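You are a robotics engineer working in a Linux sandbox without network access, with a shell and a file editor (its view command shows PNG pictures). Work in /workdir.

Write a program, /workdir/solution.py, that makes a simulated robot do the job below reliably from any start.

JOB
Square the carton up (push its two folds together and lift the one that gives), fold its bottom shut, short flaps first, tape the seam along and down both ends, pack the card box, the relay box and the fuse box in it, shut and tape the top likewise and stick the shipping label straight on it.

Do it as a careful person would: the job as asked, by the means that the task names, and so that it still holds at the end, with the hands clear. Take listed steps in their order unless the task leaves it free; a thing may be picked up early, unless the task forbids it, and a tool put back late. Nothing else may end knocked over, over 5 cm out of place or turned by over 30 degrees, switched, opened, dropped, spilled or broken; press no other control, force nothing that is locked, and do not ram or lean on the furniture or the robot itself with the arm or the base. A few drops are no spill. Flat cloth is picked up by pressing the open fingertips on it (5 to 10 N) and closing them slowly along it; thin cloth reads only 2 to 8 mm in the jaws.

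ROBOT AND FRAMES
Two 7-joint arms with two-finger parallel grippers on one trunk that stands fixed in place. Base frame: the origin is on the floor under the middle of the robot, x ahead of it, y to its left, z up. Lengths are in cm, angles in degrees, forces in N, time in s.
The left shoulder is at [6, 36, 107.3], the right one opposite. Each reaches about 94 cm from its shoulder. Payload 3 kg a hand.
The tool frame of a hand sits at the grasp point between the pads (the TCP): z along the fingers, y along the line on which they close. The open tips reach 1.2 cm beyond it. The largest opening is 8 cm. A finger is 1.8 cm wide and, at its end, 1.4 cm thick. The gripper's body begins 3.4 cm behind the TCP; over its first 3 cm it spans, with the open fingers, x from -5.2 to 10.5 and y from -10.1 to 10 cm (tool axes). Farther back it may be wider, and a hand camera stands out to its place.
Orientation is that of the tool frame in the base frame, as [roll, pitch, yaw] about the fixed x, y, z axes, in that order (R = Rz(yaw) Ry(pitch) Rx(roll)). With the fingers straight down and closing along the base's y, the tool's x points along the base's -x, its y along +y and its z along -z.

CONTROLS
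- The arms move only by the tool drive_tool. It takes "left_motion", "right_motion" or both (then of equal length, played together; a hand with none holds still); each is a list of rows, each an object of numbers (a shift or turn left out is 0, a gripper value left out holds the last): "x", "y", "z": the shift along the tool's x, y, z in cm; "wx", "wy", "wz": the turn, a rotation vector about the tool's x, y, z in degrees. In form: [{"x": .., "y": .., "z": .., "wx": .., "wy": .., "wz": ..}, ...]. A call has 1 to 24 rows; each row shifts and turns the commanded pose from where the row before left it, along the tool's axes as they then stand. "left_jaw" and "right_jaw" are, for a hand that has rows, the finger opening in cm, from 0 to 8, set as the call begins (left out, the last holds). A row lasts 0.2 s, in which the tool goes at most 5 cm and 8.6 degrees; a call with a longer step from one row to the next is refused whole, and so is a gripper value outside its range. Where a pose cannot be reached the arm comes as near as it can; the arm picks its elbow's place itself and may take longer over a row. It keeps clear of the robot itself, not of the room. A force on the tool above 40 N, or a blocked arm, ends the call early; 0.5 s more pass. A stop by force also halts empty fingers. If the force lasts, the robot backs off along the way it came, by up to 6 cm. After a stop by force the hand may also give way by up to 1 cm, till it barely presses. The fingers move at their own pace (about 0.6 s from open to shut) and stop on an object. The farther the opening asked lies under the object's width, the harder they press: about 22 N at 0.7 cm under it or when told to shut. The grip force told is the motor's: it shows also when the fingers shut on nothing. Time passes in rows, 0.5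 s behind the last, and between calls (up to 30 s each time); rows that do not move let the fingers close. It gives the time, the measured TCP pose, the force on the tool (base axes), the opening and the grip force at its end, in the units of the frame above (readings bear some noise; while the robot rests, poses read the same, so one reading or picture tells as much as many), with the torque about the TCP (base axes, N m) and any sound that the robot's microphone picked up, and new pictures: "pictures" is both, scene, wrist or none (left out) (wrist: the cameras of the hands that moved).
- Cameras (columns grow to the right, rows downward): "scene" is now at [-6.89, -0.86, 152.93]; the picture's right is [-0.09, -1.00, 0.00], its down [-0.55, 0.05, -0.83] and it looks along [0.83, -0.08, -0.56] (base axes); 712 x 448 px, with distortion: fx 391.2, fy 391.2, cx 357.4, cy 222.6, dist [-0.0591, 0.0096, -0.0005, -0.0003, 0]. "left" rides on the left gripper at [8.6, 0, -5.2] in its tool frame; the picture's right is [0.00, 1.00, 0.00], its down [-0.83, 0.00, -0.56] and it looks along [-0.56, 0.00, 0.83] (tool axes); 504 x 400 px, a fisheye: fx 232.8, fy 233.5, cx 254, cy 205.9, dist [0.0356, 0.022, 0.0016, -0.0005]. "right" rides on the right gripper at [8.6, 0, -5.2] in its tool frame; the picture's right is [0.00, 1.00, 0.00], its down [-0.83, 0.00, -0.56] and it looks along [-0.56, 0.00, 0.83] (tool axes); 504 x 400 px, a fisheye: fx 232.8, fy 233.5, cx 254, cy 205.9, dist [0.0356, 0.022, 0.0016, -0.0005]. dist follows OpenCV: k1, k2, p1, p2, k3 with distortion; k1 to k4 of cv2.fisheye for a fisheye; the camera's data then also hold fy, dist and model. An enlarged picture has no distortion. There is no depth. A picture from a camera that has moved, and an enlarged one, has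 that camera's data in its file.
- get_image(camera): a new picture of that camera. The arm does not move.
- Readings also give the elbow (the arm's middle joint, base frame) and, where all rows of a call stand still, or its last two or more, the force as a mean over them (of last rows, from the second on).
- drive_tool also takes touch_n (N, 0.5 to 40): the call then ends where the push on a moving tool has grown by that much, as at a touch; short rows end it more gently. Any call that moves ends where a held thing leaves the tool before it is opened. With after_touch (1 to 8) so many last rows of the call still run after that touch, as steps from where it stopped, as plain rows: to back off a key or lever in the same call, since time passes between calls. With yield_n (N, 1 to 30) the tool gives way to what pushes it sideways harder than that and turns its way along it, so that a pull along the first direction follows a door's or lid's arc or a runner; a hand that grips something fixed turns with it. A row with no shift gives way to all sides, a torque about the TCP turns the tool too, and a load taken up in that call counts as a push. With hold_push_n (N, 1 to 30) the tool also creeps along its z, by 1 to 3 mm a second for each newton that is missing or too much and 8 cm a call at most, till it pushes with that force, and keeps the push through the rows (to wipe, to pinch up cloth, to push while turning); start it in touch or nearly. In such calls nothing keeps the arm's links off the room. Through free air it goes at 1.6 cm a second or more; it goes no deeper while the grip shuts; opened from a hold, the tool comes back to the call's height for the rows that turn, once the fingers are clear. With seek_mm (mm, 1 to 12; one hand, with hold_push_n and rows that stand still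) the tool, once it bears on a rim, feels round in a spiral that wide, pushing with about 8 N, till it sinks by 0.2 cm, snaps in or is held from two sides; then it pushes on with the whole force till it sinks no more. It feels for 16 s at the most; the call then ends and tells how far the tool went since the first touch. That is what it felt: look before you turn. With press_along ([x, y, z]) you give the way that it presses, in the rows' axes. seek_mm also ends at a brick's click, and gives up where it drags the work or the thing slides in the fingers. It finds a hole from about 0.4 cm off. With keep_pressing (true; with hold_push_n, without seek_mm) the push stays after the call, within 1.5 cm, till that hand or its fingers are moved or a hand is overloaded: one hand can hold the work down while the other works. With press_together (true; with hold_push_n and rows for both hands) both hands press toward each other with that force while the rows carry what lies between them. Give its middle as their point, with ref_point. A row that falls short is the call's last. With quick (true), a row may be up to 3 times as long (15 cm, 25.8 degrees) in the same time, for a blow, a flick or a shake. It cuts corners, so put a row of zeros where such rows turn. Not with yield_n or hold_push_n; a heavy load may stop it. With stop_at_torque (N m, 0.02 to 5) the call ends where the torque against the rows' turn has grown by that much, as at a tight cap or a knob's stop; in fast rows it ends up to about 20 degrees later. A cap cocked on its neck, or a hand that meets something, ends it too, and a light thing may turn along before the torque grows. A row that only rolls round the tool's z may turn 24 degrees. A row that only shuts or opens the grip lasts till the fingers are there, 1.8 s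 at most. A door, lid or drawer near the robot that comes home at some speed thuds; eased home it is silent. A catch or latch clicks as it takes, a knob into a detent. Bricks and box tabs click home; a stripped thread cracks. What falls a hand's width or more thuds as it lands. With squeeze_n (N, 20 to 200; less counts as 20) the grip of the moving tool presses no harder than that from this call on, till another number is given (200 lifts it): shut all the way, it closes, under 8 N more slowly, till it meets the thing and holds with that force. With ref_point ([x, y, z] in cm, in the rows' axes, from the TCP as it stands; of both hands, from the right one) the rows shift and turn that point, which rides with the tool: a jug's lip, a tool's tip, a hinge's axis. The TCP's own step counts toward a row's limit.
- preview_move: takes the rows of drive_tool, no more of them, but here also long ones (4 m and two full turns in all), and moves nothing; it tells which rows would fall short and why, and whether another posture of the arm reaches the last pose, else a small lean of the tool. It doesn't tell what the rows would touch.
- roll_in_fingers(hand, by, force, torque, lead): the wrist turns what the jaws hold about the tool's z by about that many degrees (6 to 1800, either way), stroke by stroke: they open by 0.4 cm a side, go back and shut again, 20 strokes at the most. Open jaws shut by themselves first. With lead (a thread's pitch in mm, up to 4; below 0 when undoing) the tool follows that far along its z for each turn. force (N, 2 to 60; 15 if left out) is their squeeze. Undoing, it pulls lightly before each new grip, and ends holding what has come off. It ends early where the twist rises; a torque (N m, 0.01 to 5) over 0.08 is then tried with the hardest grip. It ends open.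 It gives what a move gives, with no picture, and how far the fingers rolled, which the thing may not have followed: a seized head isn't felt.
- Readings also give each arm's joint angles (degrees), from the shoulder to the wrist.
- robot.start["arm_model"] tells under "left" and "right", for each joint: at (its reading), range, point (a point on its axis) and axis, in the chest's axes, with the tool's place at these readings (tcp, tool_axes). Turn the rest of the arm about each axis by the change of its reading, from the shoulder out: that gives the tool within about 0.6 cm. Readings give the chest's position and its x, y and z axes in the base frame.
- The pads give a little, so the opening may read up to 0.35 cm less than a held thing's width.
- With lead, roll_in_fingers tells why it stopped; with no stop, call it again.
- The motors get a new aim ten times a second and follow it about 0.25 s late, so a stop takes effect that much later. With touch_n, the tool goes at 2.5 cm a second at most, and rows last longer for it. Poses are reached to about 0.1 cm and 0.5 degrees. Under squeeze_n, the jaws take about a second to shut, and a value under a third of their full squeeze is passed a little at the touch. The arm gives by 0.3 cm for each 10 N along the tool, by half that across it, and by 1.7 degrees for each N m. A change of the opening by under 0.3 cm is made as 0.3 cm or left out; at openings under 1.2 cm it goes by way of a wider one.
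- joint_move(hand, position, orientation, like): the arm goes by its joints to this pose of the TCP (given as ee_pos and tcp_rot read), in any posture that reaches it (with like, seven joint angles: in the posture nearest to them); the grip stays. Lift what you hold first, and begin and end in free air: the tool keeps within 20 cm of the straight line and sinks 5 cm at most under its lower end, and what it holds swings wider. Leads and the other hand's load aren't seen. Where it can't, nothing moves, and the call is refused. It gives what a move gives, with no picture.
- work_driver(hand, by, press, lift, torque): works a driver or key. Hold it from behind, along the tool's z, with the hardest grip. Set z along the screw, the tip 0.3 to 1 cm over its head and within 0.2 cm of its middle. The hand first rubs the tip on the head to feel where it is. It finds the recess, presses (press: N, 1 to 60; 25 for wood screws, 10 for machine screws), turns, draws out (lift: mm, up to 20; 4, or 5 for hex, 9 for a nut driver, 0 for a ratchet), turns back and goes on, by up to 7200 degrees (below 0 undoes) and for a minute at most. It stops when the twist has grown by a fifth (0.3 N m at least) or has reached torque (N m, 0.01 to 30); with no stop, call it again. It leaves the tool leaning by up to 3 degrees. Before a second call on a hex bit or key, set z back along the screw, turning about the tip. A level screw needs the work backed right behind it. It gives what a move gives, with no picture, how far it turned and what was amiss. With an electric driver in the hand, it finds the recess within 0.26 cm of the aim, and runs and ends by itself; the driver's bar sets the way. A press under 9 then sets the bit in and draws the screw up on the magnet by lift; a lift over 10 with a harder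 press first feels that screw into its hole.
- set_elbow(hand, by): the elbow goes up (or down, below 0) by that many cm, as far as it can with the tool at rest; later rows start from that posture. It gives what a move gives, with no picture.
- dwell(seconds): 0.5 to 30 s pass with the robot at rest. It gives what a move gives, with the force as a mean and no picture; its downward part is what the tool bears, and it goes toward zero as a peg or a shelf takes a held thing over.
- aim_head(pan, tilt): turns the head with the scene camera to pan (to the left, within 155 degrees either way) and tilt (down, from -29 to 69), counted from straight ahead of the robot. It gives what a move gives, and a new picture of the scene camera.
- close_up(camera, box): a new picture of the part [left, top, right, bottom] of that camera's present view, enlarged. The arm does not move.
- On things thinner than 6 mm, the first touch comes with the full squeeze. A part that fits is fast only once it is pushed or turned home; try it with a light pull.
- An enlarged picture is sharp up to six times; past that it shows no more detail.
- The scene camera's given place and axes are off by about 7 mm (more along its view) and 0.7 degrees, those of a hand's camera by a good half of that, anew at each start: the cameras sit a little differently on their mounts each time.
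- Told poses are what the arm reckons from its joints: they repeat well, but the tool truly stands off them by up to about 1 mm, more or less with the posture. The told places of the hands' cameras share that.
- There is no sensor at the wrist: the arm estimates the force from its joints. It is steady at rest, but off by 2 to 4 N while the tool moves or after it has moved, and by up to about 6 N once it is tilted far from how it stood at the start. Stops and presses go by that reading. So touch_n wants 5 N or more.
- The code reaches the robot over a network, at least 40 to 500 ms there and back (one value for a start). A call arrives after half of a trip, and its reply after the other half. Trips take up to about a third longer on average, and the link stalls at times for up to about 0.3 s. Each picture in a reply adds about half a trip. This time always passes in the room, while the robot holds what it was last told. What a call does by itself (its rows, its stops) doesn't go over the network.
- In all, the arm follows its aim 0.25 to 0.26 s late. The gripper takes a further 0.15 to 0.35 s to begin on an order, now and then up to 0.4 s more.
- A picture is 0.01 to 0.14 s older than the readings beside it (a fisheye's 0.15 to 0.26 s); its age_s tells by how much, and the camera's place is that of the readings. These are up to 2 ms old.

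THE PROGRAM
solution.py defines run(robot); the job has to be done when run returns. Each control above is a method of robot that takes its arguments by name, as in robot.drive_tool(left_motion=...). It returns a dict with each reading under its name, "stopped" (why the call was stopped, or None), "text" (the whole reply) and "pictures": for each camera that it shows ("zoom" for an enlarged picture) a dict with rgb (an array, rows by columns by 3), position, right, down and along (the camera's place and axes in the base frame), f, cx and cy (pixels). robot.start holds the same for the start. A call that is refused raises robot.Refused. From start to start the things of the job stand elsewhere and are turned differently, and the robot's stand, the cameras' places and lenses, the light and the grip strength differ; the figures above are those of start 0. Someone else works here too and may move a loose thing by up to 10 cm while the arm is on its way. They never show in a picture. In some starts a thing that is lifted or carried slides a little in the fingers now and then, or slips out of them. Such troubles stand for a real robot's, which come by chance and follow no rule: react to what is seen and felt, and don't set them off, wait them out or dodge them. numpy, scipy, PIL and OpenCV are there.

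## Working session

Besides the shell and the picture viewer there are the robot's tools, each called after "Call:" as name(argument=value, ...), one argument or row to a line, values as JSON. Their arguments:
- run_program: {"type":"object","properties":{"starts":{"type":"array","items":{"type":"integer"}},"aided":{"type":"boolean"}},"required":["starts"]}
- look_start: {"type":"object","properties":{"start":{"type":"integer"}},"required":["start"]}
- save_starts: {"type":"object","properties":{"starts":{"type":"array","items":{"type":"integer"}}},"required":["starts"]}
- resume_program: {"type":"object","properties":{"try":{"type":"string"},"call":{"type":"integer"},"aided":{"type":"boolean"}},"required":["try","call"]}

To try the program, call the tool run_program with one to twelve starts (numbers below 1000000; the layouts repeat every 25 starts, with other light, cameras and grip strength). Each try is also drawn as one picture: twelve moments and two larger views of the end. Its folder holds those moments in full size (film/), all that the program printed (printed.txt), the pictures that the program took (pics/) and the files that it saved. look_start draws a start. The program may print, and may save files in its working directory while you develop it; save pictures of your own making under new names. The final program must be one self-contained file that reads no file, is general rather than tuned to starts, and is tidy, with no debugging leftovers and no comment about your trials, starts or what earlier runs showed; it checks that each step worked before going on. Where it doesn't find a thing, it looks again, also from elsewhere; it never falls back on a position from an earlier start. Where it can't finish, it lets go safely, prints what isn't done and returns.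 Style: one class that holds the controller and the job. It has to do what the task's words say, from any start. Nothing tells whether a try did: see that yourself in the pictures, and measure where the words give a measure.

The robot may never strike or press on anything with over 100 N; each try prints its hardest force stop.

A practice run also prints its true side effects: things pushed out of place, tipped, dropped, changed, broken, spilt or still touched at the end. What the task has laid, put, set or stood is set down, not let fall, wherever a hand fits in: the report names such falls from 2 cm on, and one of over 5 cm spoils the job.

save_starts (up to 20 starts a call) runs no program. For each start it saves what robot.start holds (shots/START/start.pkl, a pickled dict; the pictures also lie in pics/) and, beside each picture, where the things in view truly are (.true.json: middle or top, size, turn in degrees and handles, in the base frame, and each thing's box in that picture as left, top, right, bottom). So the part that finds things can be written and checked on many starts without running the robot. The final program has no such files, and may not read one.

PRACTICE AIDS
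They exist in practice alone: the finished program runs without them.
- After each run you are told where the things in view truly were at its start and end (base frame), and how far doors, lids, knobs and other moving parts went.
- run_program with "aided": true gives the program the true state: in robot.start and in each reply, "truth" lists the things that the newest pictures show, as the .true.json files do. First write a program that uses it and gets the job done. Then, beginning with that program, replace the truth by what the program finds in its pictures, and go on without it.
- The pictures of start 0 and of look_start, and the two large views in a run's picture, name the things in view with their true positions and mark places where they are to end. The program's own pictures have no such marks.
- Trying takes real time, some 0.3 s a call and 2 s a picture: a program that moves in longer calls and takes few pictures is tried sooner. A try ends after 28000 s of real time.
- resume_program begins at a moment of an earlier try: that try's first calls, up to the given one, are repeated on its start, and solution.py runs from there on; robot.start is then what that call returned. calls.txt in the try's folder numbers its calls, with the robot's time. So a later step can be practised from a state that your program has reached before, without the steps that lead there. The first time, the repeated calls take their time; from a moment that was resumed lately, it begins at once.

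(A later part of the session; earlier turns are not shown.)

```bash
cd /workdir; cat > t_list.py <<'E'
import json,pickle,glob
for s in range(25):
    try: d=pickle.load(open(f'shots/{s}/start.pkl','rb'))
    except: continue
    th={}
    for c in ['scene','left','right']:
        for t in json.load(open(f'shots/{s}/pics/000_{c}.true.json'))['things']:
            th[t['name']]=t
    print('==',s, d['left_ee_pos'],d['right_ee_pos'],d['chest position'],d['head pan, tilt'])
    for n,t in sorted(th.items()):
        t=dict(t); t.pop('box',None); t.pop('name')
        if 'flap' in n and s>1: continue
        print('  ',n,t)
E
python3 t_list.py | cut -c1-260; python3 -c "
import pickle
d=pickle.load(open('shots/0/start.pkl','rb'))
for k,v in d.items():
    if k!='pictures': print(k,v)
for k,v in d['pictures'].items(): print(k,{a:b for a,b in v.items() if a!='rgb'})
"
```

```text
== 0 [52.92, 13.6, 106.09] [48.91, -23.29, 108.17] [0.0, -0.01, 107.3] [-5.2, 33.7]
   card box {'centre': [64.8, 27.5, 75.8], 'size': [15.0, 5.4, 3.6], 'yaw': 29.0, 'tilt': 0, 'foot_top_z': [74.0, 77.6]}
   carton back bottom flap {'centre': [64.4, -33.5, 75.2], 'handles': [[60.3, -36.8, 75.2]], 'moves': 'turns', 'axis': [-0.16, -0.99, 0.0], 'pivot': [68.6, -34.2, 75.2], 'now': 0.0, 'shut_open': [90.0, 0.0]}
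   carton back wall {'centre': [73.6, -35.0, 75.2], 'moves': 'turns', 'axis': [-0.99, 0.16, 0.0], 'pivot': [71.7, -46.9, 75.0], 'now': 178.0, 'shut_open': [90.0, 0.0]}
   carton front bottom flap {'centre': [67.1, -16.8, 74.2], 'handles': [[64.3, -12.3, 74.2]], 'moves': 'turns', 'axis': [0.16, 0.99, 0.0], 'pivot': [71.4, -17.5, 74.2], 'now': 0.0, 'shut_open': [90.0, 0.0]}
   carton inside {'top': [72.0, -17.6, 82.8], 'size': [22.8, 15.8], 'yaw': -99.0}
   carton left bottom flap {'centre': [68.1, -13.3, 74.9], 'handles': [[64.2, -15.5, 75.0]], 'moves': 'turns', 'axis': [-0.16, -0.99, 0.03], 'pivot': [72.4, -14.1, 74.9], 'now': 0.0, 'shut_open': [90.0, 0.0]}
   carton left wall {'centre': [77.0, -14.8, 74.9], 'moves': 'turns', 'axis': [-0.99, 0.16, 0.0], 'pivot': [75.6, -23.2, 75.0], 'now': 2.0, 'shut_open': [90.0, 0.0]}
   carton right bottom flap {'centre': [64.2, -37.0, 74.5], 'handles': [[61.2, -33.8, 74.4]], 'moves': 'turns', 'axis': [0.16, 0.99, -0.03], 'pivot': [68.4, -37.7, 74.5], 'now': -0.0, 'shut_open': [90.0, 0.0]}
   fuse box {'centre': [68.4, 10.9, 75.6], 'size': [8.5, 4.2, 3.2], 'yaw': 76.0, 'tilt': 0, 'foot_top_z': [74.0, 77.2]}
   label feeder {'centre': [86.5, 5.4, 77.7], 'size': [12.0, 11.8, 7.5], 'yaw': -79.0, 'tilt': 0, 'foot_top_z': [74.0, 81.5]}
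   relay box {'centre': [69.8, 1.3, 75.4], 'size': [10.5, 4.8, 2.8], 'yaw': -180.0, 'tilt': 0, 'foot_top_z': [74.0, 76.8]}
   shipping label {'centre': [84.0, 4.9, 81.5], 'size': [7.6, 11.4, 0.0], 'yaw': -79.0, 'tilt': 0, 'foot_top_z': [81.4, 81.6]}
== 1 [40.35, 60.07, 101.5] [45.79, -27.35, 105.25] [0.01, 0.02, 107.3] [-2.9, 41.3]
   card box {'centre': [71.0, -4.4, 75.8], 'size': [15.0, 5.4, 3.6], 'yaw': -173.0, 'tilt': 0, 'foot_top_z': [74.0, 77.6]}
   carton back bottom flap {'centre': [64.4, -40.5, 75.2], 'handles': [[60.9, -44.4, 75.2]], 'moves': 'turns', 'axis': [0.0, -1.0, 0.0], 'pivot': [68.7, -40.5, 75.2], 'now': 0.0, 'shut_open': [90.0, 0.0]}
   carton back wall {'centre': [73.8, -40.5, 75.2], 'moves': 'turns', 'axis': [-1.0, 0.0, 0.0], 'pivot': [73.8, -52.5, 75.0], 'now': 178.0, 'shut_open': [90.0, 0.0]}
   carton front bottom flap {'centre': [64.4, -23.5, 74.2], 'handles': [[60.9, -19.6, 74.2]], 'moves': 'turns', 'axis': [0.0, 1.0, 0.0], 'pivot': [68.7, -23.5, 74.2], 'now': 0.0, 'shut_open': [90.0, 0.0]}
   carton inside {'top': [69.3, -23.5, 82.8], 'size': [22.8, 15.8], 'yaw': -90.0}
   carton left bottom flap {'centre': [64.8, -20.0, 74.9], 'handles': [[61.3, -22.7, 75.0]], 'moves': 'turns', 'axis': [0.0, -1.0, 0.03], 'pivot': [69.1, -20.0, 74.9], 'now': 0.0, 'shut_open': [90.0, 0.0]}
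   carton left wall {'centre': [73.8, -20.0, 74.9], 'moves': 'turns', 'axis': [-1.0, 0.0, 0.0], 'pivot': [73.8, -28.5, 75.0], 'now': 2.0, 'shut_open': [90.0, 0.0]}
   carton right bottom flap {'centre': [64.8, -44.0, 74.5], 'handles': [[61.3, -41.3, 74.4]], 'moves': 'turns', 'axis': [0.0, 1.0, -0.03], 'pivot': [69.1, -44.0, 74.5], 'now': -0.0, 'shut_open': [90.0, 0.0]}
   fuse box {'centre': [68.6, 14.2, 75.6], 'size': [8.5, 4.2, 3.2], 'yaw': 149.0, 'tilt': 0, 'foot_top_z': [74.0, 77.2]}
   relay box {'centre': [79.2, 15.0, 75.4], 'size': [10.5, 4.8, 2.8], 'yaw': -67.0, 'tilt': 0, 'foot_top_z': [74.0, 76.8]}
   shipping label {'centre': [86.8, 1.0, 81.5], 'size': [7.6, 11.4, 0.0], 'yaw': -90.0, 'tilt': 0, 'foot_top_z': [81.4, 81.6]}
== 2 [57.82, 18.2, 98.16] [55.83, -24.17, 105.57] [0.01, -0.0, 107.32] [-4.7, 43.3]
   card box {'centre': [67.1, 0.8, 75.8], 'size': [15.0, 5.4, 3.6], 'yaw': 3.0, 'tilt': 0, 'foot_top_z': [74.0, 77.6]}
   carton {'centre': [75.2, -18.3, 74.2], 'size': [24.0, 10.1, 0.4], 'yaw': -106.0, 'tilt': 0, 'foot_top_z': [74.0, 74.3]}
   carton back wall {'centre': [70.4, -34.6, 75.2], 'moves': 'turns', 'axis': [-0.96, 0.28, 0.0], 'pivot': [67.1, -46.2, 75.0], 'now': 178.0, 'shut_open': [90.0, 0.0]}
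   carton inside {'top': [70.9, -17.1, 82.8], 'size': [22.8, 15.8], 'yaw': -106.0}
   carton left wall {'centre': [76.2, -15.0, 74.9], 'moves': 'turns', 'axis': [-0.96, 0.28, 0.0], 'pivot': [73.8, -23.1, 75.0], 'now': 2.0, 'shut_open': [90.0, 0.0]}
   fuse box {'centre': [72.5, 20.1, 75.6], 'size': [8.5, 4.2, 3.2], 'yaw': -163.0, 'tilt': 0, 'foot_top_z': [74.0, 77.2]}
   label feeder {'centre': [88.9, 7.7, 77.7], 'size': [12.0, 11.8, 7.5], 'yaw': -77.0, 'tilt': 0, 'foot_top_z': [74.0, 81.5]}
   relay box {'centre': [67.3, 8.5, 75.4], 'size': [10.5, 4.8, 2.8], 'yaw': -4.0, 'tilt': 0, 'foot_top_z': [74.0, 76.8]}
   shipping label {'centre': [86.3, 7.1, 81.5], 'size': [7.6, 11.4, 0.0], 'yaw': -77.0, 'tilt': 0, 'foot_top_z': [81.4, 81.6]}
== 3 [48.02, 20.72, 104.28] [62.75, -26.05, 104.09] [0.01, -0.02, 107.31] [1.7, 43.1]
   card box {'centre': [68.3, 0.0, 75.8], 'size': [15.0, 5.4, 3.6], 'yaw': 4.0, 'tilt': 0, 'foot_top_z': [74.0, 77.6]}
   carton {'centre': [73.8, -18.5, 74.2], 'size': [24.0, 10.1, 0.4], 'yaw': -90.0, 'tilt': 0, 'foot_top_z': [74.0, 74.3]}
   carton back wall {'centre': [73.8, -35.5, 75.2], 'moves': 'turns', 'axis': [-1.0, 0.0, 0.0], 'pivot': [73.8, -47.5, 75.0], 'now': 178.0, 'shut_open': [90.0, 0.0]}
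   carton inside {'top': [69.3, -18.5, 82.8], 'size': [22.8, 15.8], 'yaw': -90.0}
   carton left wall {'centre': [73.8, -15.0, 74.9], 'moves': 'turns', 'axis': [-1.0, 0.0, 0.0], 'pivot': [73.8, -23.5, 75.0], 'now': 2.0, 'shut_open': [90.0, 0.0]}
   fuse box {'centre': [59.5, 19.2, 75.6], 'size': [8.5, 4.2, 3.2], 'yaw': 5.0, 'tilt': 0, 'foot_top_z': [74.0, 77.2]}
   relay box {'centre': [67.3, 8.5, 75.4], 'size': [10.5, 4.8, 2.8], 'yaw': -4.0, 'tilt': 0, 'foot_top_z': [74.0, 76.8]}
   shipping label {'centre': [86.8, 6.0, 81.5], 'size': [7.6, 11.4, 0.0], 'yaw': -90.0, 'tilt': 0, 'foot_top_z': [81.4, 81.6]}
== 4 [60.06, 13.78, 103.27] [57.78, -32.24, 103.69] [0.01, -0.01, 107.3] [-6.2, 42.8]
   card box {'centre': [68.2, -1.7, 75.8], 'size': [15.0, 5.4, 3.6], 'yaw': -2.0, 'tilt': 0, 'foot_top_z': [74.0, 77.6]}
   carton {'centre': [69.7, -19.7, 74.2], 'size': [24.0, 10.1, 0.4], 'yaw': -75.0, 'tilt': 0, 'foot_top_z': [74.0, 74.3]}
   carton back wall {'centre': [74.2, -36.1, 75.2], 'moves': 'turns', 'axis': [-0.96, -0.27, 0.0], 'pivot': [77.4, -47.7, 75.0], 'now': 178.0, 'shut_open': [90.0, 0.0]}
   carton inside {'top': [65.4, -20.9, 82.8], 'size': [22.8, 15.8], 'yaw': -75.0}
   carton left wall {'centre': [68.8, -16.3, 74.9], 'moves': 'turns', 'axis': [-0.96, -0.27, 0.0], 'pivot': [71.0, -24.5, 75.0], 'now': 2.0, 'shut_open': [90.0, 0.0]}
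   fuse box {'centre': [69.3, 24.4, 75.6], 'size': [8.5, 4.2, 3.2], 'yaw': -81.0, 'tilt': 0, 'foot_top_z': [74.0, 77.2]}
   label feeder {'centre': [92.1, 3.2, 77.7], 'size': [12.0, 11.8, 7.5], 'yaw': -118.0, 'tilt': 0, 'foot_top_z': [74.0, 81.5]}
   red tape gun {'centre': [80.8, -56.4, 76.9], 'size': [30.7, 12.5, 5.8], 'yaw': 0.0, 'tilt': 0, 'foot_top_z': [74.0, 79.8], 'handles': [[71.5, -58.1, 76.9]]}
   relay box {'centre': [70.2, 13.7, 75.4], 'size': [10.5, 4.8, 2.8], 'yaw': -9.0, 'tilt': 0, 'foot_top_z': [74.0, 76.8]}
   shipping label {'centre': [89.8, 4.4, 81.5], 'size': [7.6, 11.4, 0.0], 'yaw': -118.0, 'tilt': 0, 'foot_top_z': [81.4, 81.6]}
== 5 [53.01, 19.02, 101.83] [64.17, -27.75, 105.88] [0.01, 0.01, 107.3] [-1.3, 41.7]
   card box {'centre': [66.8, 21.0, 75.8], 'size': [15.0, 5.4, 3.6], 'yaw': -10.0, 'tilt': 0, 'foot_top_z': [74.0, 77.6]}
   carton back wall {'centre': [67.5, -29.9, 75.2], 'moves': 'turns', 'axis': [-0.96, 0.29, 0.0], 'pivot': [64.0, -41.4, 75.0], 'now': 178.0, 'shut_open': [90.0, 0.0]}
   carton inside {'top': [68.2, -12.3, 82.8], 'size': [22.8, 15.8], 'yaw': -107.0}
   carton left wall {'centre': [73.4, -10.3, 74.9], 'moves': 'turns', 'axis': [-0.96, 0.29, 0.0], 'pivot': [71.0, -18.4, 75.0], 'now': 2.0, 'shut_open': [90.0, 0.0]}
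   fuse box {'centre': [92.4, 18.1, 75.6], 'size': [8.5, 4.2, 3.2], 'yaw': -4.0, 'tilt': 0, 'foot_top_z': [74.0, 77.2]}
   red tape gun {'centre': [76.7, -56.0, 76.9], 'size': [30.7, 12.5, 5.8], 'yaw': 9.0, 'tilt': 0, 'foot_top_z': [74.0, 79.8], 'handles': [[67.7, -59.1, 76.9]]}
   relay box {'centre': [70.1, 12.0, 75.4], 'size': [10.5, 4.8, 2.8], 'yaw': 1.0, 'tilt': 0, 'foot_top_z': [74.0, 76.8]}
   shipping label {'centre': [89.2, 6.0, 81.5], 'size': [7.6, 11.4, 0.0], 'yaw': -98.0, 'tilt': 0, 'foot_top_z': [81.4, 81.6]}
== 6 [63.34, 22.8, 106.98] [55.14, -34.45, 103.44] [-0.01, 0.0, 107.29] [-0.9, 42.0]
   card box {'centre': [70.3, -0.7, 75.8], 'size': [15.0, 5.4, 3.6], 'yaw': 2.0, 'tilt': 0, 'foot_top_z': [74.0, 77.6]}
   carton {'centre': [66.1, -23.3, 74.2], 'size': [24.0, 10.1, 0.4], 'yaw': -87.0, 'tilt': 0, 'foot_top_z': [74.0, 74.3]}
   carton back wall {'centre': [67.0, -40.2, 75.2], 'moves': 'turns', 'axis': [-1.0, -0.06, 0.0], 'pivot': [67.7, -52.2, 75.0], 'now': 178.0, 'shut_open': [90.0, 0.0]}
   carton inside {'top': [61.6, -23.5, 82.8], 'size': [22.8, 15.8], 'yaw': -87.0}
   carton left wall {'centre': [65.9, -19.8, 74.9], 'moves': 'turns', 'axis': [-1.0, -0.06, 0.0], 'pivot': [66.4, -28.2, 75.0], 'now': 2.0, 'shut_open': [90.0, 0.0]}
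   fuse box {'centre': [62.8, 9.2, 75.6], 'size': [8.5, 4.2, 3.2], 'yaw': -171.0, 'tilt': 0, 'foot_top_z': [74.0, 77.2]}
   label feeder {'centre': [90.5, 3.6, 77.7], 'size': [12.0, 11.8, 7.5], 'yaw': -55.0, 'tilt': 0, 'foot_top_z': [74.0, 81.5]}
   relay box {'centre': [67.5, 24.6, 75.4], 'size': [10.5, 4.8, 2.8], 'yaw': -122.0, 'tilt': 0, 'foot_top_z': [74.0, 76.8]}
   shipping label {'centre': [88.3, 2.1, 81.5], 'size': [7.6, 11.4, 0.0], 'yaw': -55.0, 'tilt': 0, 'foot_top_z': [81.4, 81.6]}
== 7 [58.38, 22.47, 102.11] [62.64, -24.5, 107.05] [-0.01, 0.01, 107.29] [-3.2, 43.7]
   card box {'centre': [65.2, 4.4, 75.8], 'size': [15.0, 5.4, 3.6], 'yaw': 12.0, 'tilt': 0, 'foot_top_z': [74.0, 77.6]}
   carton {'centre': [72.5, -16.7, 74.2], 'size': [24.0, 10.1, 0.4], 'yaw': -73.0, 'tilt': 0, 'foot_top_z': [74.0, 74.3]}
   carton back wall {'centre': [77.4, -33.0, 75.2], 'moves': 'turns', 'axis': [-0.96, -0.29, 0.0], 'pivot': [80.9, -44.5, 75.0], 'now': 178.0, 'shut_open': [90.0, 0.0]}
   carton inside {'top': [68.2, -18.0, 82.8], 'size': [22.8, 15.8], 'yaw': -73.0}
   carton left wall {'centre': [71.5, -13.4, 74.9], 'moves': 'turns', 'axis': [-0.96, -0.29, 0.0], 'pivot': [73.9, -21.5, 75.0], 'now': 2.0, 'shut_open': [90.0, 0.0]}
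   fuse box {'centre': [74.3, 27.4, 75.6], 'size': [8.5, 4.2, 3.2], 'yaw': 69.0, 'tilt': 0, 'foot_top_z': [74.0, 77.2]}
   label feeder {'centre': [88.3, 13.2, 77.7], 'size': [12.0, 11.8, 7.5], 'yaw': -101.0, 'tilt': 0, 'foot_top_z': [74.0, 81.5]}
   red tape gun {'centre': [78.3, -54.3, 76.9], 'size': [30.7, 12.5, 5.8], 'yaw': 32.0, 'tilt': 0, 'foot_top_z': [74.0, 79.8], 'handles': [[71.3, -60.8, 76.9]]}
   relay box {'centre': [74.1, 13.3, 75.4], 'size': [10.5, 4.8, 2.8], 'yaw': 2.0, 'tilt': 0, 'foot_top_z': [74.0, 76.8]}
   shipping label {'centre': [85.8, 13.7, 81.5], 'size': [7.6, 11.4, 0.0], 'yaw': -101.0, 'tilt': 0, 'foot_top_z': [81.4, 81.6]}
== 8 [62.62, 14.0, 100.25] [48.76, -35.6, 103.86] [0.01, -0.0, 107.31] [-7.6, 43.0]
   card box {'centre': [66.6, 8.6, 75.8], 'size': [15.0, 5.4, 3.6], 'yaw': -179.0, 'tilt': 0, 'foot_top_z': [74.0, 77.6]}
   carton {'centre': [73.1, -32.5, 74.2], 'size': [24.0, 10.1, 0.4], 'yaw': -78.0, 'tilt': 0, 'foot_top_z': [74.0, 74.3]}
   carton back wall {'centre': [76.7, -49.1, 75.2], 'moves': 'turns', 'axis': [-0.98, -0.21, 0.0], 'pivot': [79.2, -60.8, 75.0], 'now': 178.0, 'shut_open': [90.0, 0.0]}
   carton inside {'top': [68.7, -33.4, 82.8], 'size': [22.8, 15.8], 'yaw': -78.0}
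   carton left wall {'centre': [72.3, -29.0, 74.9], 'moves': 'turns', 'axis': [-0.98, -0.21, 0.0], 'pivot': [74.1, -37.4, 75.0], 'now': 2.0, 'shut_open': [90.0, 0.0]}
   fuse box {'centre': [81.5, 12.0, 75.6], 'size': [8.5, 4.2, 3.2], 'yaw': 134.0, 'tilt': 0, 'foot_top_z': [74.0, 77.2]}
   label feeder {'centre': [89.3, -3.7, 77.7], 'size': [12.0, 11.8, 7.5], 'yaw': -98.0, 'tilt': 0, 'foot_top_z': [74.0, 81.5]}
   relay box {'centre': [62.1, -2.2, 75.4], 'size': [10.5, 4.8, 2.8], 'yaw': 4.0, 'tilt': 0, 'foot_top_z': [74.0, 76.8]}
   shipping label {'centre': [86.8, -3.4, 81.5], 'size': [7.6, 11.4, 0.0], 'yaw': -98.0, 'tilt': 0, 'foot_top_z': [81.4, 81.6]}
== 9 [41.94, 57.74, 100.6] [47.59, -29.46, 100.62] [0.03, 0.01, 107.31] [-11.1, 43.7]
   card box {'centre': [77.2, -8.1, 75.8], 'size': [15.0, 5.4, 3.6], 'yaw': 92.0, 'tilt': 0, 'foot_top_z': [74.0, 77.6]}
   carton {'centre': [73.8, -28.5, 74.2], 'size': [24.0, 10.1, 0.4], 'yaw': -90.0, 'tilt': 0, 'foot_top_z': [74.0, 74.3]}
   carton back wall {'centre': [73.8, -45.5, 75.2], 'moves': 'turns', 'axis': [-1.0, 0.0, 0.0], 'pivot': [73.8, -57.5, 75.0], 'now': 178.0, 'shut_open': [90.0, 0.0]}
   carton inside {'top': [69.3, -28.5, 82.8], 'size': [22.8, 15.8], 'yaw': -90.0}
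   carton left wall {'centre': [73.8, -25.0, 74.9], 'moves': 'turns', 'axis': [-1.0, 0.0, 0.0], 'pivot': [73.8, -33.5, 75.0], 'now': 2.0, 'shut_open': [90.0, 0.0]}
   fuse box {'centre': [64.1, 5.9, 75.6], 'size': [8.5, 4.2, 3.2], 'yaw': -100.0, 'tilt': 0, 'foot_top_z': [74.0, 77.2]}
   relay box {'centre': [82.1, 9.9, 75.4], 'size': [10.5, 4.8, 2.8], 'yaw': -93.0, 'tilt': 0, 'foot_top_z': [74.0, 76.8]}
   shipping label {'centre': [86.8, -4.0, 81.5], 'size': [7.6, 11.4, 0.0], 'yaw': -90.0, 'tilt': 0, 'foot_top_z': [81.4, 81.6]}
== 10 [52.67, 18.64, 101.26] [62.79, -26.8, 102.39] [0.0, 0.0, 107.3] [5.4, 42.8]
   card box {'centre': [68.3, 5.0, 75.8], 'size': [15.0, 5.4, 3.6], 'yaw': 4.0, 'tilt': 0, 'foot_top_z': [74.0, 77.6]}
   carton {'centre': [73.8, -13.5, 74.2], 'size': [24.0, 10.1, 0.4], 'yaw': -90.0, 'tilt': 0, 'foot_top_z': [74.0, 74.3]}
   carton back wall {'centre': [73.8, -30.5, 75.2], 'moves': 'turns', 'axis': [-1.0, 0.0, 0.0], 'pivot': [73.8, -42.5, 75.0], 'now': 178.0, 'shut_open': [90.0, 0.0]}
   carton inside {'top': [69.3, -13.5, 82.8], 'size': [22.8, 15.8], 'yaw': -90.0}
   carton left wall {'centre': [73.8, -10.0, 74.9], 'moves': 'turns', 'axis': [-1.0, 0.0, 0.0], 'pivot': [73.8, -18.5, 75.0], 'now': 2.0, 'shut_open': [90.0, 0.0]}
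   fuse box {'centre': [79.4, 20.5, 75.6], 'size': [8.5, 4.2, 3.2], 'yaw': 2.0, 'tilt': 0, 'foot_top_z': [74.0, 77.2]}
   red tape gun {'centre': [75.7, -55.6, 76.9], 'size': [30.7, 12.5, 5.8], 'yaw': 10.0, 'tilt': 0, 'foot_top_z': [74.0, 79.8], 'handles': [[66.8, -58.9, 76.9]]}
   relay box {'centre': [65.6, 23.7, 75.4], 'size': [10.5, 4.8, 2.8], 'yaw': 89.0, 'tilt': 0, 'foot_top_z': [74.0, 76.8]}
   shipping label {'centre': [86.8, 11.0, 81.5], 'size': [7.6, 11.4, 0.0], 'yaw': -90.0, 'tilt': 0, 'foot_top_z': [81.4, 81.6]}
== 11 [63.72, 13.3, 108.18] [47.01, -22.27, 101.0] [-0.0, 0.02, 107.3] [-4.8, 41.9]
   card box {'centre': [71.7, 1.1, 75.8], 'size': [15.0, 5.4, 3.6], 'yaw': 16.0, 'tilt': 0, 'foot_top_z': [74.0, 77.6]}
   carton {'centre': [66.0, -19.9, 74.2], 'size': [24.0, 10.1, 0.4], 'yaw': -87.0, 'tilt': 0, 'foot_top_z': [74.0, 74.3]}
   carton back wall {'centre': [66.8, -36.9, 75.2], 'moves': 'turns', 'axis': [-1.0, -0.05, 0.0], 'pivot': [67.4, -48.9, 75.0], 'now': 178.0, 'shut_open': [90.0, 0.0]}
   carton inside {'top': [61.5, -20.1, 82.8], 'size': [22.8, 15.8], 'yaw': -87.0}
   carton left wall {'centre': [65.8, -16.4, 74.9], 'moves': 'turns', 'axis': [-1.0, -0.05, 0.0], 'pivot': [66.2, -24.9, 75.0], 'now': 2.0, 'shut_open': [90.0, 0.0]}
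   fuse box {'centre': [68.4, 19.5, 75.6], 'size': [8.5, 4.2, 3.2], 'yaw': -36.0, 'tilt': 0, 'foot_top_z': [74.0, 77.2]}
   label feeder {'centre': [91.7, 10.3, 77.7], 'size': [12.0, 11.8, 7.5], 'yaw': -70.0, 'tilt': 0, 'foot_top_z': [74.0, 81.5]}
   relay box {'centre': [68.7, 9.7, 75.4], 'size': [10.5, 4.8, 2.8], 'yaw': 0.0, 'tilt': 0, 'foot_top_z': [74.0, 76.8]}
   shipping label {'centre': [89.2, 9.4, 81.5], 'size': [7.6, 11.4, 0.0], 'yaw': -70.0, 'tilt': 0, 'foot_top_z': [81.4, 81.6]}
== 12 [57.23, 20.22, 99.51] [49.53, -27.67, 102.42] [-0.01, 0.0, 107.3] [15.8, 46.9]
   card box {'centre': [68.3, 0.0, 75.8], 'size': [15.0, 5.4, 3.6], 'yaw': 4.0, 'tilt': 0, 'foot_top_z': [74.0, 77.6]}
   carton {'centre': [73.8, -18.5, 74.2], 'size': [24.0, 10.1, 0.4], 'yaw': -90.0, 'tilt': 0, 'foot_top_z': [74.0, 74.3]}
   carton back wall {'centre': [73.8, -35.5, 75.2], 'moves': 'turns', 'axis': [-1.0, 0.0, 0.0], 'pivot': [73.8, -47.5, 75.0], 'now': 178.0, 'shut_open': [90.0, 0.0]}
   carton inside {'top': [69.3, -18.5, 82.8], 'size': [22.8, 15.8], 'yaw': -90.0}
   carton left wall {'centre': [73.8, -15.0, 74.9], 'moves': 'turns', 'axis': [-1.0, 0.0, 0.0], 'pivot': [73.8, -23.5, 75.0], 'now': 2.0, 'shut_open': [90.0, 0.0]}
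   fuse box {'centre': [76.8, 23.3, 75.6], 'size': [8.5, 4.2, 3.2], 'yaw': -42.0, 'tilt': 0, 'foot_top_z': [74.0, 77.2]}
   label feeder {'centre': [89.4, 6.0, 77.7], 'size': [12.0, 11.8, 7.5], 'yaw': -90.0, 'tilt': 0, 'foot_top_z': [74.0, 81.5]}
   relay box {'centre': [62.1, 16.6, 75.4], 'size': [10.5, 4.8, 2.8], 'yaw': 14.0, 'tilt': 0, 'foot_top_z': [74.0, 76.8]}
   shipping label {'centre': [86.8, 6.0, 81.5], 'size': [7.6, 11.4, 0.0], 'yaw': -90.0, 'tilt': 0, 'foot_top_z': [81.4, 81.6]}
== 13 [62.44, 12.94, 104.0] [49.91, -28.07, 107.35] [-0.01, 0.01, 107.29] [-7.4, 43.6]
   card box {'centre': [66.4, -5.6, 75.8], 'size': [15.0, 5.4, 3.6], 'yaw': 1.0, 'tilt': 0, 'foot_top_z': [74.0, 77.6]}
   carton {'centre': [72.1, -26.8, 74.2], 'size': [24.0, 10.1, 0.4], 'yaw': -94.0, 'tilt': 0, 'foot_top_z': [74.0, 74.3]}
   carton back wall {'centre': [70.9, -43.8, 75.2], 'moves': 'turns', 'axis': [-1.0, 0.07, 0.0], 'pivot': [70.1, -55.7, 75.0], 'now': 178.0, 'shut_open': [90.0, 0.0]}
   carton inside {'top': [67.6, -26.5, 82.8], 'size': [22.8, 15.8], 'yaw': -94.0}
   carton left wall {'centre': [72.3, -23.3, 74.9], 'moves': 'turns', 'axis': [-1.0, 0.07, 0.0], 'pivot': [71.7, -31.8, 75.0], 'now': 2.0, 'shut_open': [90.0, 0.0]}
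   fuse box {'centre': [66.5, 18.8, 75.6], 'size': [8.5, 4.2, 3.2], 'yaw': -103.0, 'tilt': 0, 'foot_top_z': [74.0, 77.2]}
   label feeder {'centre': [88.8, -4.4, 77.7], 'size': [12.0, 11.8, 7.5], 'yaw': -100.0, 'tilt': 0, 'foot_top_z': [74.0, 81.5]}
   relay box {'centre': [69.1, 5.4, 75.4], 'size': [10.5, 4.8, 2.8], 'yaw': 78.0, 'tilt': 0, 'foot_top_z': [74.0, 76.8]}
   shipping label {'centre': [86.2, -3.9, 81.5], 'size': [7.6, 11.4, 0.0], 'yaw': -100.0, 'tilt': 0, 'foot_top_z': [81.4, 81.6]}
== 14 [59.45, 18.28, 104.47] [61.15, -31.64, 104.6] [-0.01, 0.01, 107.31] [-6.6, 44.9]
   card box {'centre': [64.1, -0.5, 75.8], 'size': [15.0, 5.4, 3.6], 'yaw': -177.0, 'tilt': 0, 'foot_top_z': [74.0, 77.6]}
   carton {'centre': [69.3, -21.7, 74.2], 'size': [24.0, 10.1, 0.4], 'yaw': -94.0, 'tilt': 0, 'foot_top_z': [74.0, 74.3]}
   carton back wall {'centre': [68.1, -38.6, 75.2], 'moves': 'turns', 'axis': [-1.0, 0.07, 0.0], 'pivot': [67.3, -50.6, 75.0], 'now': 178.0, 'shut_open': [90.0, 0.0]}
   carton inside {'top': [64.8, -21.4, 82.8], 'size': [22.8, 15.8], 'yaw': -94.0}
   carton left wall {'centre': [69.5, -18.2, 74.9], 'moves': 'turns', 'axis': [-1.0, 0.07, 0.0], 'pivot': [68.9, -26.6, 75.0], 'now': 2.0, 'shut_open': [90.0, 0.0]}
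   fuse box {'centre': [68.7, 20.7, 75.6], 'size': [8.5, 4.2, 3.2], 'yaw': -135.0, 'tilt': 0, 'foot_top_z': [74.0, 77.2]}
   label feeder {'centre': [85.5, 9.1, 77.7], 'size': [12.0, 11.8, 7.5], 'yaw': -100.0, 'tilt': 0, 'foot_top_z': [74.0, 81.5]}
   relay box {'centre': [68.8, 8.3, 75.4], 'size': [10.5, 4.8, 2.8], 'yaw': -4.0, 'tilt': 0, 'foot_top_z': [74.0, 76.8]}
   shipping label {'centre': [82.9, 9.6, 81.5], 'size': [7.6, 11.4, 0.0], 'yaw': -100.0, 'tilt': 0, 'foot_top_z': [81.4, 81.6]}
== 15 [54.8, 16.92, 97.66] [49.21, -29.27, 98.03] [0.01, 0.02, 107.3] [-1.7, 42.7]
   card box {'centre': [64.8, -7.1, 75.8], 'size': [15.0, 5.4, 3.6], 'yaw': 178.0, 'tilt': 0, 'foot_top_z': [74.0, 77.6]}
   carton back wall {'centre': [73.8, -40.5, 75.2], 'moves': 'turns', 'axis': [-1.0, 0.0, 0.0], 'pivot': [73.8, -52.5, 75.0], 'now': 178.0, 'shut_open': [90.0, 0.0]}
   carton inside {'top': [69.3, -23.5, 82.8], 'size': [22.8, 15.8], 'yaw': -90.0}
   carton left wall {'centre': [73.8, -20.0, 74.9], 'moves': 'turns', 'axis': [-1.0, 0.0, 0.0], 'pivot': [73.8, -28.5, 75.0], 'now': 2.0, 'shut_open': [90.0, 0.0]}
   fuse box {'centre': [67.5, 20.3, 75.6], 'size': [8.5, 4.2, 3.2], 'yaw': 157.0, 'tilt': 0, 'foot_top_z': [74.0, 77.2]}
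   label feeder {'centre': [89.4, 1.0, 77.7], 'size': [12.0, 11.8, 7.5], 'yaw': -90.0, 'tilt': 0, 'foot_top_z': [74.0, 81.5]}
   relay box {'centre': [67.3, 3.5, 75.4], 'size': [10.5, 4.8, 2.8], 'yaw': -4.0, 'tilt': 0, 'foot_top_z': [74.0, 76.8]}
   shipping label {'centre': [86.8, 1.0, 81.5], 'size': [7.6, 11.4, 0.0], 'yaw': -90.0, 'tilt': 0, 'foot_top_z': [81.4, 81.6]}
== 16 [55.93, 14.56, 104.1] [41.43, -30.6, 104.38] [0.0, -0.01, 107.29] [-19.7, 41.2]
   card box {'centre': [69.3, 1.6, 75.8], 'size': [15.0, 5.4, 3.6], 'yaw': -50.0, 'tilt': 0, 'foot_top_z': [74.0, 77.6]}
   carton {'centre': [69.7, -27.0, 74.2], 'size': [24.0, 10.1, 0.4], 'yaw': -82.0, 'tilt': 0, 'foot_top_z': [74.0, 74.3]}
   carton back wall {'centre': [72.1, -43.8, 75.2], 'moves': 'turns', 'axis': [-0.99, -0.14, 0.0], 'pivot': [73.8, -55.7, 75.0], 'now': 178.0, 'shut_open': [90.0, 0.0]}
   carton inside {'top': [65.3, -27.6, 82.8], 'size': [22.8, 15.8], 'yaw': -82.0}
   carton left wall {'centre': [69.2, -23.5, 74.9], 'moves': 'turns', 'axis': [-0.99, -0.14, 0.0], 'pivot': [70.4, -32.0, 75.0], 'now': 2.0, 'shut_open': [90.0, 0.0]}
   fuse box {'centre': [67.5, 18.3, 75.6], 'size': [8.5, 4.2, 3.2], 'yaw': 85.0, 'tilt': 0, 'foot_top_z': [74.0, 77.2]}
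   relay box {'centre': [84.8, 20.2, 75.4], 'size': [10.5, 4.8, 2.8], 'yaw': 153.0, 'tilt': 0, 'foot_top_z': [74.0, 76.8]}
   shipping label {'centre': [88.6, -2.7, 81.5], 'size': [7.6, 11.4, 0.0], 'yaw': -89.0, 'tilt': 0, 'foot_top_z': [81.4, 81.6]}
== 17 [55.21, 11.91, 98.77] [50.27, -34.3, 102.02] [0.01, -0.0, 107.28] [-4.2, 42.3]
   card box {'centre': [71.6, -7.2, 75.8], 'size': [15.0, 5.4, 3.6], 'yaw': 0.0, 'tilt': 0, 'foot_top_z': [74.0, 77.6]}
   carton {'centre': [71.1, -27.7, 74.2], 'size': [24.0, 10.1, 0.4], 'yaw': -94.0, 'tilt': 0, 'foot_top_z': [74.0, 74.3]}
   carton back wall {'centre': [70.0, -44.7, 75.2], 'moves': 'turns', 'axis': [-1.0, 0.07, 0.0], 'pivot': [69.2, -56.6, 75.0], 'now': 178.0, 'shut_open': [90.0, 0.0]}
   carton inside {'top': [66.7, -27.4, 82.8], 'size': [22.8, 15.8], 'yaw': -94.0}
   carton left wall {'centre': [71.4, -24.2, 74.9], 'moves': 'turns', 'axis': [-1.0, 0.07, 0.0], 'pivot': [70.8, -32.7, 75.0], 'now': 2.0, 'shut_open': [90.0, 0.0]}
   fuse box {'centre': [76.8, 16.9, 75.6], 'size': [8.5, 4.2, 3.2], 'yaw': -41.0, 'tilt': 0, 'foot_top_z': [74.0, 77.2]}
   label feeder {'centre': [88.4, -2.2, 77.7], 'size': [12.0, 11.8, 7.5], 'yaw': -89.0, 'tilt': 0, 'foot_top_z': [74.0, 81.5]}
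   relay box {'centre': [63.1, 1.8, 75.4], 'size': [10.5, 4.8, 2.8], 'yaw': -10.0, 'tilt': 0, 'foot_top_z': [74.0, 76.8]}
   shipping label {'centre': [85.8, -2.3, 81.5], 'size': [7.6, 11.4, 0.0], 'yaw': -89.0, 'tilt': 0, 'foot_top_z': [81.4, 81.6]}
== 18 [61.64, 11.15, 108.09] [44.79, -31.04, 106.1] [0.01, -0.01, 107.3] [-8.3, 42.3]
   card box {'centre': [74.3, -6.1, 75.8], 'size': [15.0, 5.4, 3.6], 'yaw': 11.0, 'tilt': 0, 'foot_top_z': [74.0, 77.6]}
   carton {'centre': [69.9, -27.3, 74.2], 'size': [24.0, 10.1, 0.4], 'yaw': -89.0, 'tilt': 0, 'foot_top_z': [74.0, 74.3]}
   carton back wall {'centre': [70.1, -44.3, 75.2], 'moves': 'turns', 'axis': [-1.0, -0.01, 0.0], 'pivot': [70.2, -56.3, 75.0], 'now': 178.0, 'shut_open': [90.0, 0.0]}
   carton inside {'top': [65.5, -27.4, 82.8], 'size': [22.8, 15.8], 'yaw': -89.0}
   carton left wall {'centre': [69.9, -23.8, 74.9], 'moves': 'turns', 'axis': [-1.0, -0.01, 0.0], 'pivot': [70.0, -32.3, 75.0], 'now': 2.0, 'shut_open': [90.0, 0.0]}
   fuse box {'centre': [77.6, 13.2, 75.6], 'size': [8.5, 4.2, 3.2], 'yaw': 27.0, 'tilt': 0, 'foot_top_z': [74.0, 77.2]}
   label feeder {'centre': [91.3, -2.3, 77.7], 'size': [12.0, 11.8, 7.5], 'yaw': -70.0, 'tilt': 0, 'foot_top_z': [74.0, 81.5]}
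   relay box {'centre': [64.8, 4.5, 75.4], 'size': [10.5, 4.8, 2.8], 'yaw': 12.0, 'tilt': 0, 'foot_top_z': [74.0, 76.8]}
   shipping label {'centre': [88.8, -3.1, 81.5], 'size': [7.6, 11.4, 0.0], 'yaw': -70.0, 'tilt': 0, 'foot_top_z': [81.4, 81.6]}
== 19 [65.34, 12.61, 107.03] [45.43, -36.47, 108.53] [0.02, 0.0, 107.3] [-11.5, 44.6]
   card box {'centre': [65.1, -10.3, 75.8], 'size': [15.0, 5.4, 3.6], 'yaw': 6.0, 'tilt': 0, 'foot_top_z': [74.0, 77.6]}
   carton {'centre': [76.1, -31.2, 74.2], 'size': [24.0, 10.1, 0.4], 'yaw': -111.0, 'tilt': 0, 'foot_top_z': [74.0, 74.3]}
   carton back wall {'centre': [70.1, -47.1, 75.2], 'moves': 'turns', 'axis': [-0.94, 0.35, 0.0], 'pivot': [65.9, -58.3, 75.0], 'now': 178.0, 'shut_open': [90.0, 0.0]}
   carton inside {'top': [71.9, -29.6, 82.8], 'size': [22.8, 15.8], 'yaw': -111.0}
   fuse box {'centre': [74.0, 15.2, 75.6], 'size': [8.5, 4.2, 3.2], 'yaw': -116.0, 'tilt': 0, 'foot_top_z': [74.0, 77.2]}
   label feeder {'centre': [89.0, -3.9, 77.7], 'size': [12.0, 11.8, 7.5], 'yaw': -70.0, 'tilt': 0, 'foot_top_z': [74.0, 81.5]}
   relay box {'centre': [63.2, -0.8, 75.4], 'size': [10.5, 4.8, 2.8], 'yaw': -20.0, 'tilt': 0, 'foot_top_z': [74.0, 76.8]}
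   shipping label {'centre': [86.6, -4.7, 81.5], 'size': [7.6, 11.4, 0.0], 'yaw': -70.0, 'tilt': 0, 'foot_top_z': [81.4, 81.6]}
stopped None
text clock: 0.0
left_ee_pos: [52.92, 13.6, 106.09]
left_tcp_rot: [180.0, 0.0, 179.9]
left_ft_force: [-0.1, 0.1, 0.1]
left_moment: [-0.01, 0.0, 0.0]
left_grip_width: 8.0
left_finger_force: 0.1
left_joint angles: [20.4, -4.1, 5.0, 125.0, 0.4, 59.1, 25.1]
left_elbow: [11.32, 33.3, 139.39]
right_ee_pos: [48.91, -23.29, 108.17]
right_tcp_rot: [180.0, -0.1, 180.0]
right_ft_force: [0.2, 0.3, -0.2]
right_moment: [-0.01, 0.07, -0.03]
right_grip_width: 8.0
right_finger_force: 0.1
right_joint angles: [7.6, -17.8, 8.3, 136.0, 2.9, 61.7, 14.2]
right_elbow: [4.01, -35.08, 139.89]
chest position: [0.0, -0.01, 107.3]
chest axes: [[1.0, -0.0004, 0.0], [0.0004, 1.0, 0.0], [0.0, 0.0, 1.0]]
head pan, tilt: [-5.2, 33.7]
clock 0.0
left_ee_pos [52.92, 13.6, 106.09]
left_tcp_rot [180.0, 0.0, 179.9]
left_ft_force [-0.1, 0.1, 0.1]
left_moment [-0.01, 0.0, 0.0]
left_grip_width 8.0
left_finger_force 0.1
left_joint angles [20.4, -4.1, 5.0, 125.0, 0.4, 59.1, 25.1]
left_elbow [11.32, 33.3, 139.39]
right_ee_pos [48.91, -23.29, 108.17]
right_tcp_rot [180.0, -0.1, 180.0]
right_ft_force [0.2, 0.3, -0.2]
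right_moment [-0.01, 0.07, -0.03]
right_grip_width 8.0
right_finger_force 0.1
right_joint angles [7.6, -17.8, 8.3, 136.0, 2.9, 61.7, 14.2]
right_elbow [4.01, -35.08, 139.89]
chest position [0.0, -0.01, 107.3]
chest axes [[1.0, -0.0004, 0.0], [0.0004, 1.0, 0.0], [0.0, 0.0, 1.0]]
head pan, tilt [-5.2, 33.7]
arm_model {'left': {'at': [20.45, -4.09, 4.96, 124.97, 0.38, 59.08, 25.11], 'range': [[-164.0, 164.0], [-99.0, 99.0], [-164.0, 164.0], [6.0, 174.0], [-164.0, 164.0], [-33.0, 179.0], [-209.0, 119.0]], 'point': [[6.0, 36.0, 0.0], [6.0, 36.0, 0.0], [3.89, 36.79, 31.52], [11.32, 33.26, 32.11], [44.95, 17.38, 19.47], [44.95, 17.38, 19.47], [52.92, 13.63, 8.78]], 'axis': [[0.0, 0.0, -1.0], [0.3493, 0.937, 0.0], [0.0669, -0.0249, -0.9975], [0.4289, 0.9034, 0.0062], [-0.7766, 0.3652, 0.5134], [0.4258, 0.9048, 0.0005], [-0.0007, -0.0002, 1.0]], 'slides': [False, False, False, False, False, False, False], 'tcp': [52.92, 13.64, -1.22], 'tool_axes': [[-1.0, 0.0015, -0.0007], [0.0015, 1.0, 0.0002], [0.0007, 0.0002, -1.0]]}, 'right': {'at': [7.6, -17.81, 8.34, 136.04, 2.91, 61.69, 14.18], 'range': [[-164.0, 164.0], [-99.0, 99.0], [-164.0, 164.0], [6.0, 174.0], [-164.0, 164.0], [-33.0, 179.0], [-209.0, 119.0]], 'point': [[6.0, -36.0, 0.0], [6.0, -36.0, 0.0], [-3.58, -37.28, 30.09], [3.96, -35.06, 32.58], [40.42, -25.43, 21.58], [40.42, -25.43, 21.58], [48.94, -23.27, 10.87]], 'axis': [[0.0, 0.0, 1.0], [-0.1323, 0.9912, 0.0], [-0.3032, -0.0405, 0.9521], [-0.2678, 0.9624, -0.0444], [0.8531, 0.2155, -0.4752], [-0.2447, 0.9696, 0.0003], [-0.0012, 0.0, -1.0]], 'slides': [False, False, False, False, False, False, False], 'tcp': [48.92, -23.27, 0.87], 'tool_axes': [[-1.0, 0.0002, 0.0012], [0.0002, 1.0, 0.0], [-0.0012, 0.0, -1.0]]}}
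scene {'position': array([ -6.89,  -0.86, 152.93]), 'right': array([-0.0905, -0.9959,  0.    ]), 'down': array([-0.553 ,  0.0502, -0.8317]), 'along': array([ 0.8283, -0.0753, -0.5553]), 'f': 391.2, 'cx': 357.4, 'cy': 222.6, 'fy': 391.2, 'dist': array([-0.0591,  0.0096, -0.0005, -0.0003,  0.    ]), 'model': 'radial', 'age_s': 0.027}
right {'position': array([ 40.26, -23.23, 113.51]), 'right': array([ 5.e-04,  1.e+00, -9.e-04]), 'down': array([8.286e-01, 1.000e-04, 5.598e-01]), 'along': array([ 0.5598, -0.001 , -0.8286]), 'f': 232.8, 'cx': 254.0, 'cy': 205.9, 'fy': 233.5, 'dist': array([ 0.0356,  0.022 ,  0.0016, -0.0005]), 'model': 'fisheye', 'age_s': 0.163}
left {'position': array([ 44.31,  13.62, 111.36]), 'right': array([ 1.5e-03,  1.0e+00, -9.0e-04]), 'down': array([ 8.276e-01, -8.000e-04,  5.615e-01]), 'along': array([ 0.5615, -0.0016, -0.8276]), 'f': 232.8, 'cx': 254.0, 'cy': 205.9, 'fy': 233.5, 'dist': array([ 0.0356,  0.022 ,  0.0016, -0.0005]), 'model': 'fisheye', 'age_s': 0.231}
```

Call:
save_starts(
  starts=[20,21,22,23,24],
)

```text
shots/20: start.pkl, pics/000_scene.true.json, pics/000_right.true.json, pics/000_left.true.json
shots/21: start.pkl, pics/000_scene.true.json, pics/000_right.true.json, pics/000_left.true.json
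shots/22: start.pkl, pics/000_scene.true.json, pics/000_right.true.json, pics/000_left.true.json
shots/23: start.pkl, pics/000_scene.true.json, pics/000_right.true.json, pics/000_left.true.json
shots/24: start.pkl, pics/000_scene.true.json, pics/000_right.true.json, pics/000_left.true.json
```

```bash
cd /workdir; mkdir -p dev; cat > dev/lib0.py <<'E'
import numpy as np, cv2, math
from scipy.spatial.transform import Rotation as Rot, Slerp
def rpy2R(r): return Rot.from_euler('xyz', r, degrees=True).as_matrix()
def R2rpy(R): return Rot.from_matrix(R).as_euler('xyz', degrees=True)
def frame(z, y=None, x=None):
    z=np.array(z,float); z/=np.linalg.norm(z)
    if y is not None:
        y=np.array(y,float); y-=z*(y@z); y/=np.linalg.norm(y); x=np.cross(y,z)
    else:
        x=np.array(x,float); x-=z*(x@z); x/=np.linalg.norm(x); y=np.cross(z,x)
    return np.stack([x,y,z],1)
def Rz(a): return Rot.from_euler('z',a,degrees=True).as_matrix()
DOWN=np.diag([-1.,1,-1])
class B:
    def __init__(s,robot):
        s.r=robot; s.last=robot.start
        s.cmd={h:s.pose(h) for h in('left','right')}
    def pose(s,h): return np.array(s.last[h+'_ee_pos'],float), rpy2R(s.last[h+'_tcp_rot'])
    def rows(s,h,p,R,n):
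        p0,R0=s.cmd[h]; p=np.array(p,float)
        rv=Rot.from_matrix(R0.T@R).as_rotvec(); out=[]
        Rc=R0; d=(p-p0)/n
        for i in range(n):
            l=Rc.T@d; w=np.degrees(rv/n)
            out.append(dict(x=l[0],y=l[1],z=l[2],wx=w[0],wy=w[1],wz=w[2]))
            Rc=Rc@Rot.from_rotvec(rv/n).as_matrix()
        return [{k:float(v) for k,v in o.items()} for o in out]
    def go(s,h,p,R=None,step=4,jaw=None,**kw):
        p0,R0=s.cmd[h]; R=R0 if R is None else R; p=np.array(p,float)
        n=max(1,math.ceil(max(np.linalg.norm(p-p0)/step,np.degrees(Rot.from_matrix(R0.T@R).magnitude())/8)))
        rows=s.rows(h,p,R,n)
        for i in range(0,n,24):
            a={h+'_motion':rows[i:i+24]}
            if jaw is not None: a[h+'_jaw']=jaw
            s.last=s.r.drive_tool(**a,**kw)
            if s.last['stopped']: print('STOP',s.last['stopped']); s.cmd[h]=s.pose(h); return s.last
        s.cmd[h]=(p,R)
        print(h,'err',np.round(s.pose(h)[0]-p,2))
        return s.last
E
cat dev/lib0.py > solution.py; cat >> solution.py <<'E'
def run(robot):
    b=B(robot)
    b.go('left',[40,55,110],DOWN)
    r=b.go('right',[35,-60,110],DOWN)
    print(r['text'])
    r=robot.aim_head(pan=-12,tilt=42); print(r['text'])
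    r=robot.close_up(camera='scene',box=[280,100,440,200]); print(r['text']); print({k:v for k,v in r['pictures']['zoom'].items() if k!='rgb'}, r['pictures']['zoom']['rgb'].shape)
    robot.close_up(camera='scene',box=[180,90,560,330])
    robot.close_up(camera='scene',box=[420,150,600,280])
    robot.close_up(camera='scene',box=[200,150,320,230])
    b.go('right',[68,-55,102],DOWN,pictures='wrist')
    robot.close_up(camera='right',box=[130,80,380,330])
    R=frame([0.8,0,-0.6],y=[0,1,0])
    b.go('right',[72,-22,98],R,pictures='wrist')
    robot.close_up(camera='right',box=[130,60,380,300])
    b.go('left',[75,8,98],DOWN,pictures='both')
    robot.close_up(camera='left',box=[170,120,340,300])
    print(robot.preview_move(left_motion=[dict(x=-50)])['text'])
    print([a for a in dir(robot) if not a.startswith('__')])
E
```

```text
(no output)
```

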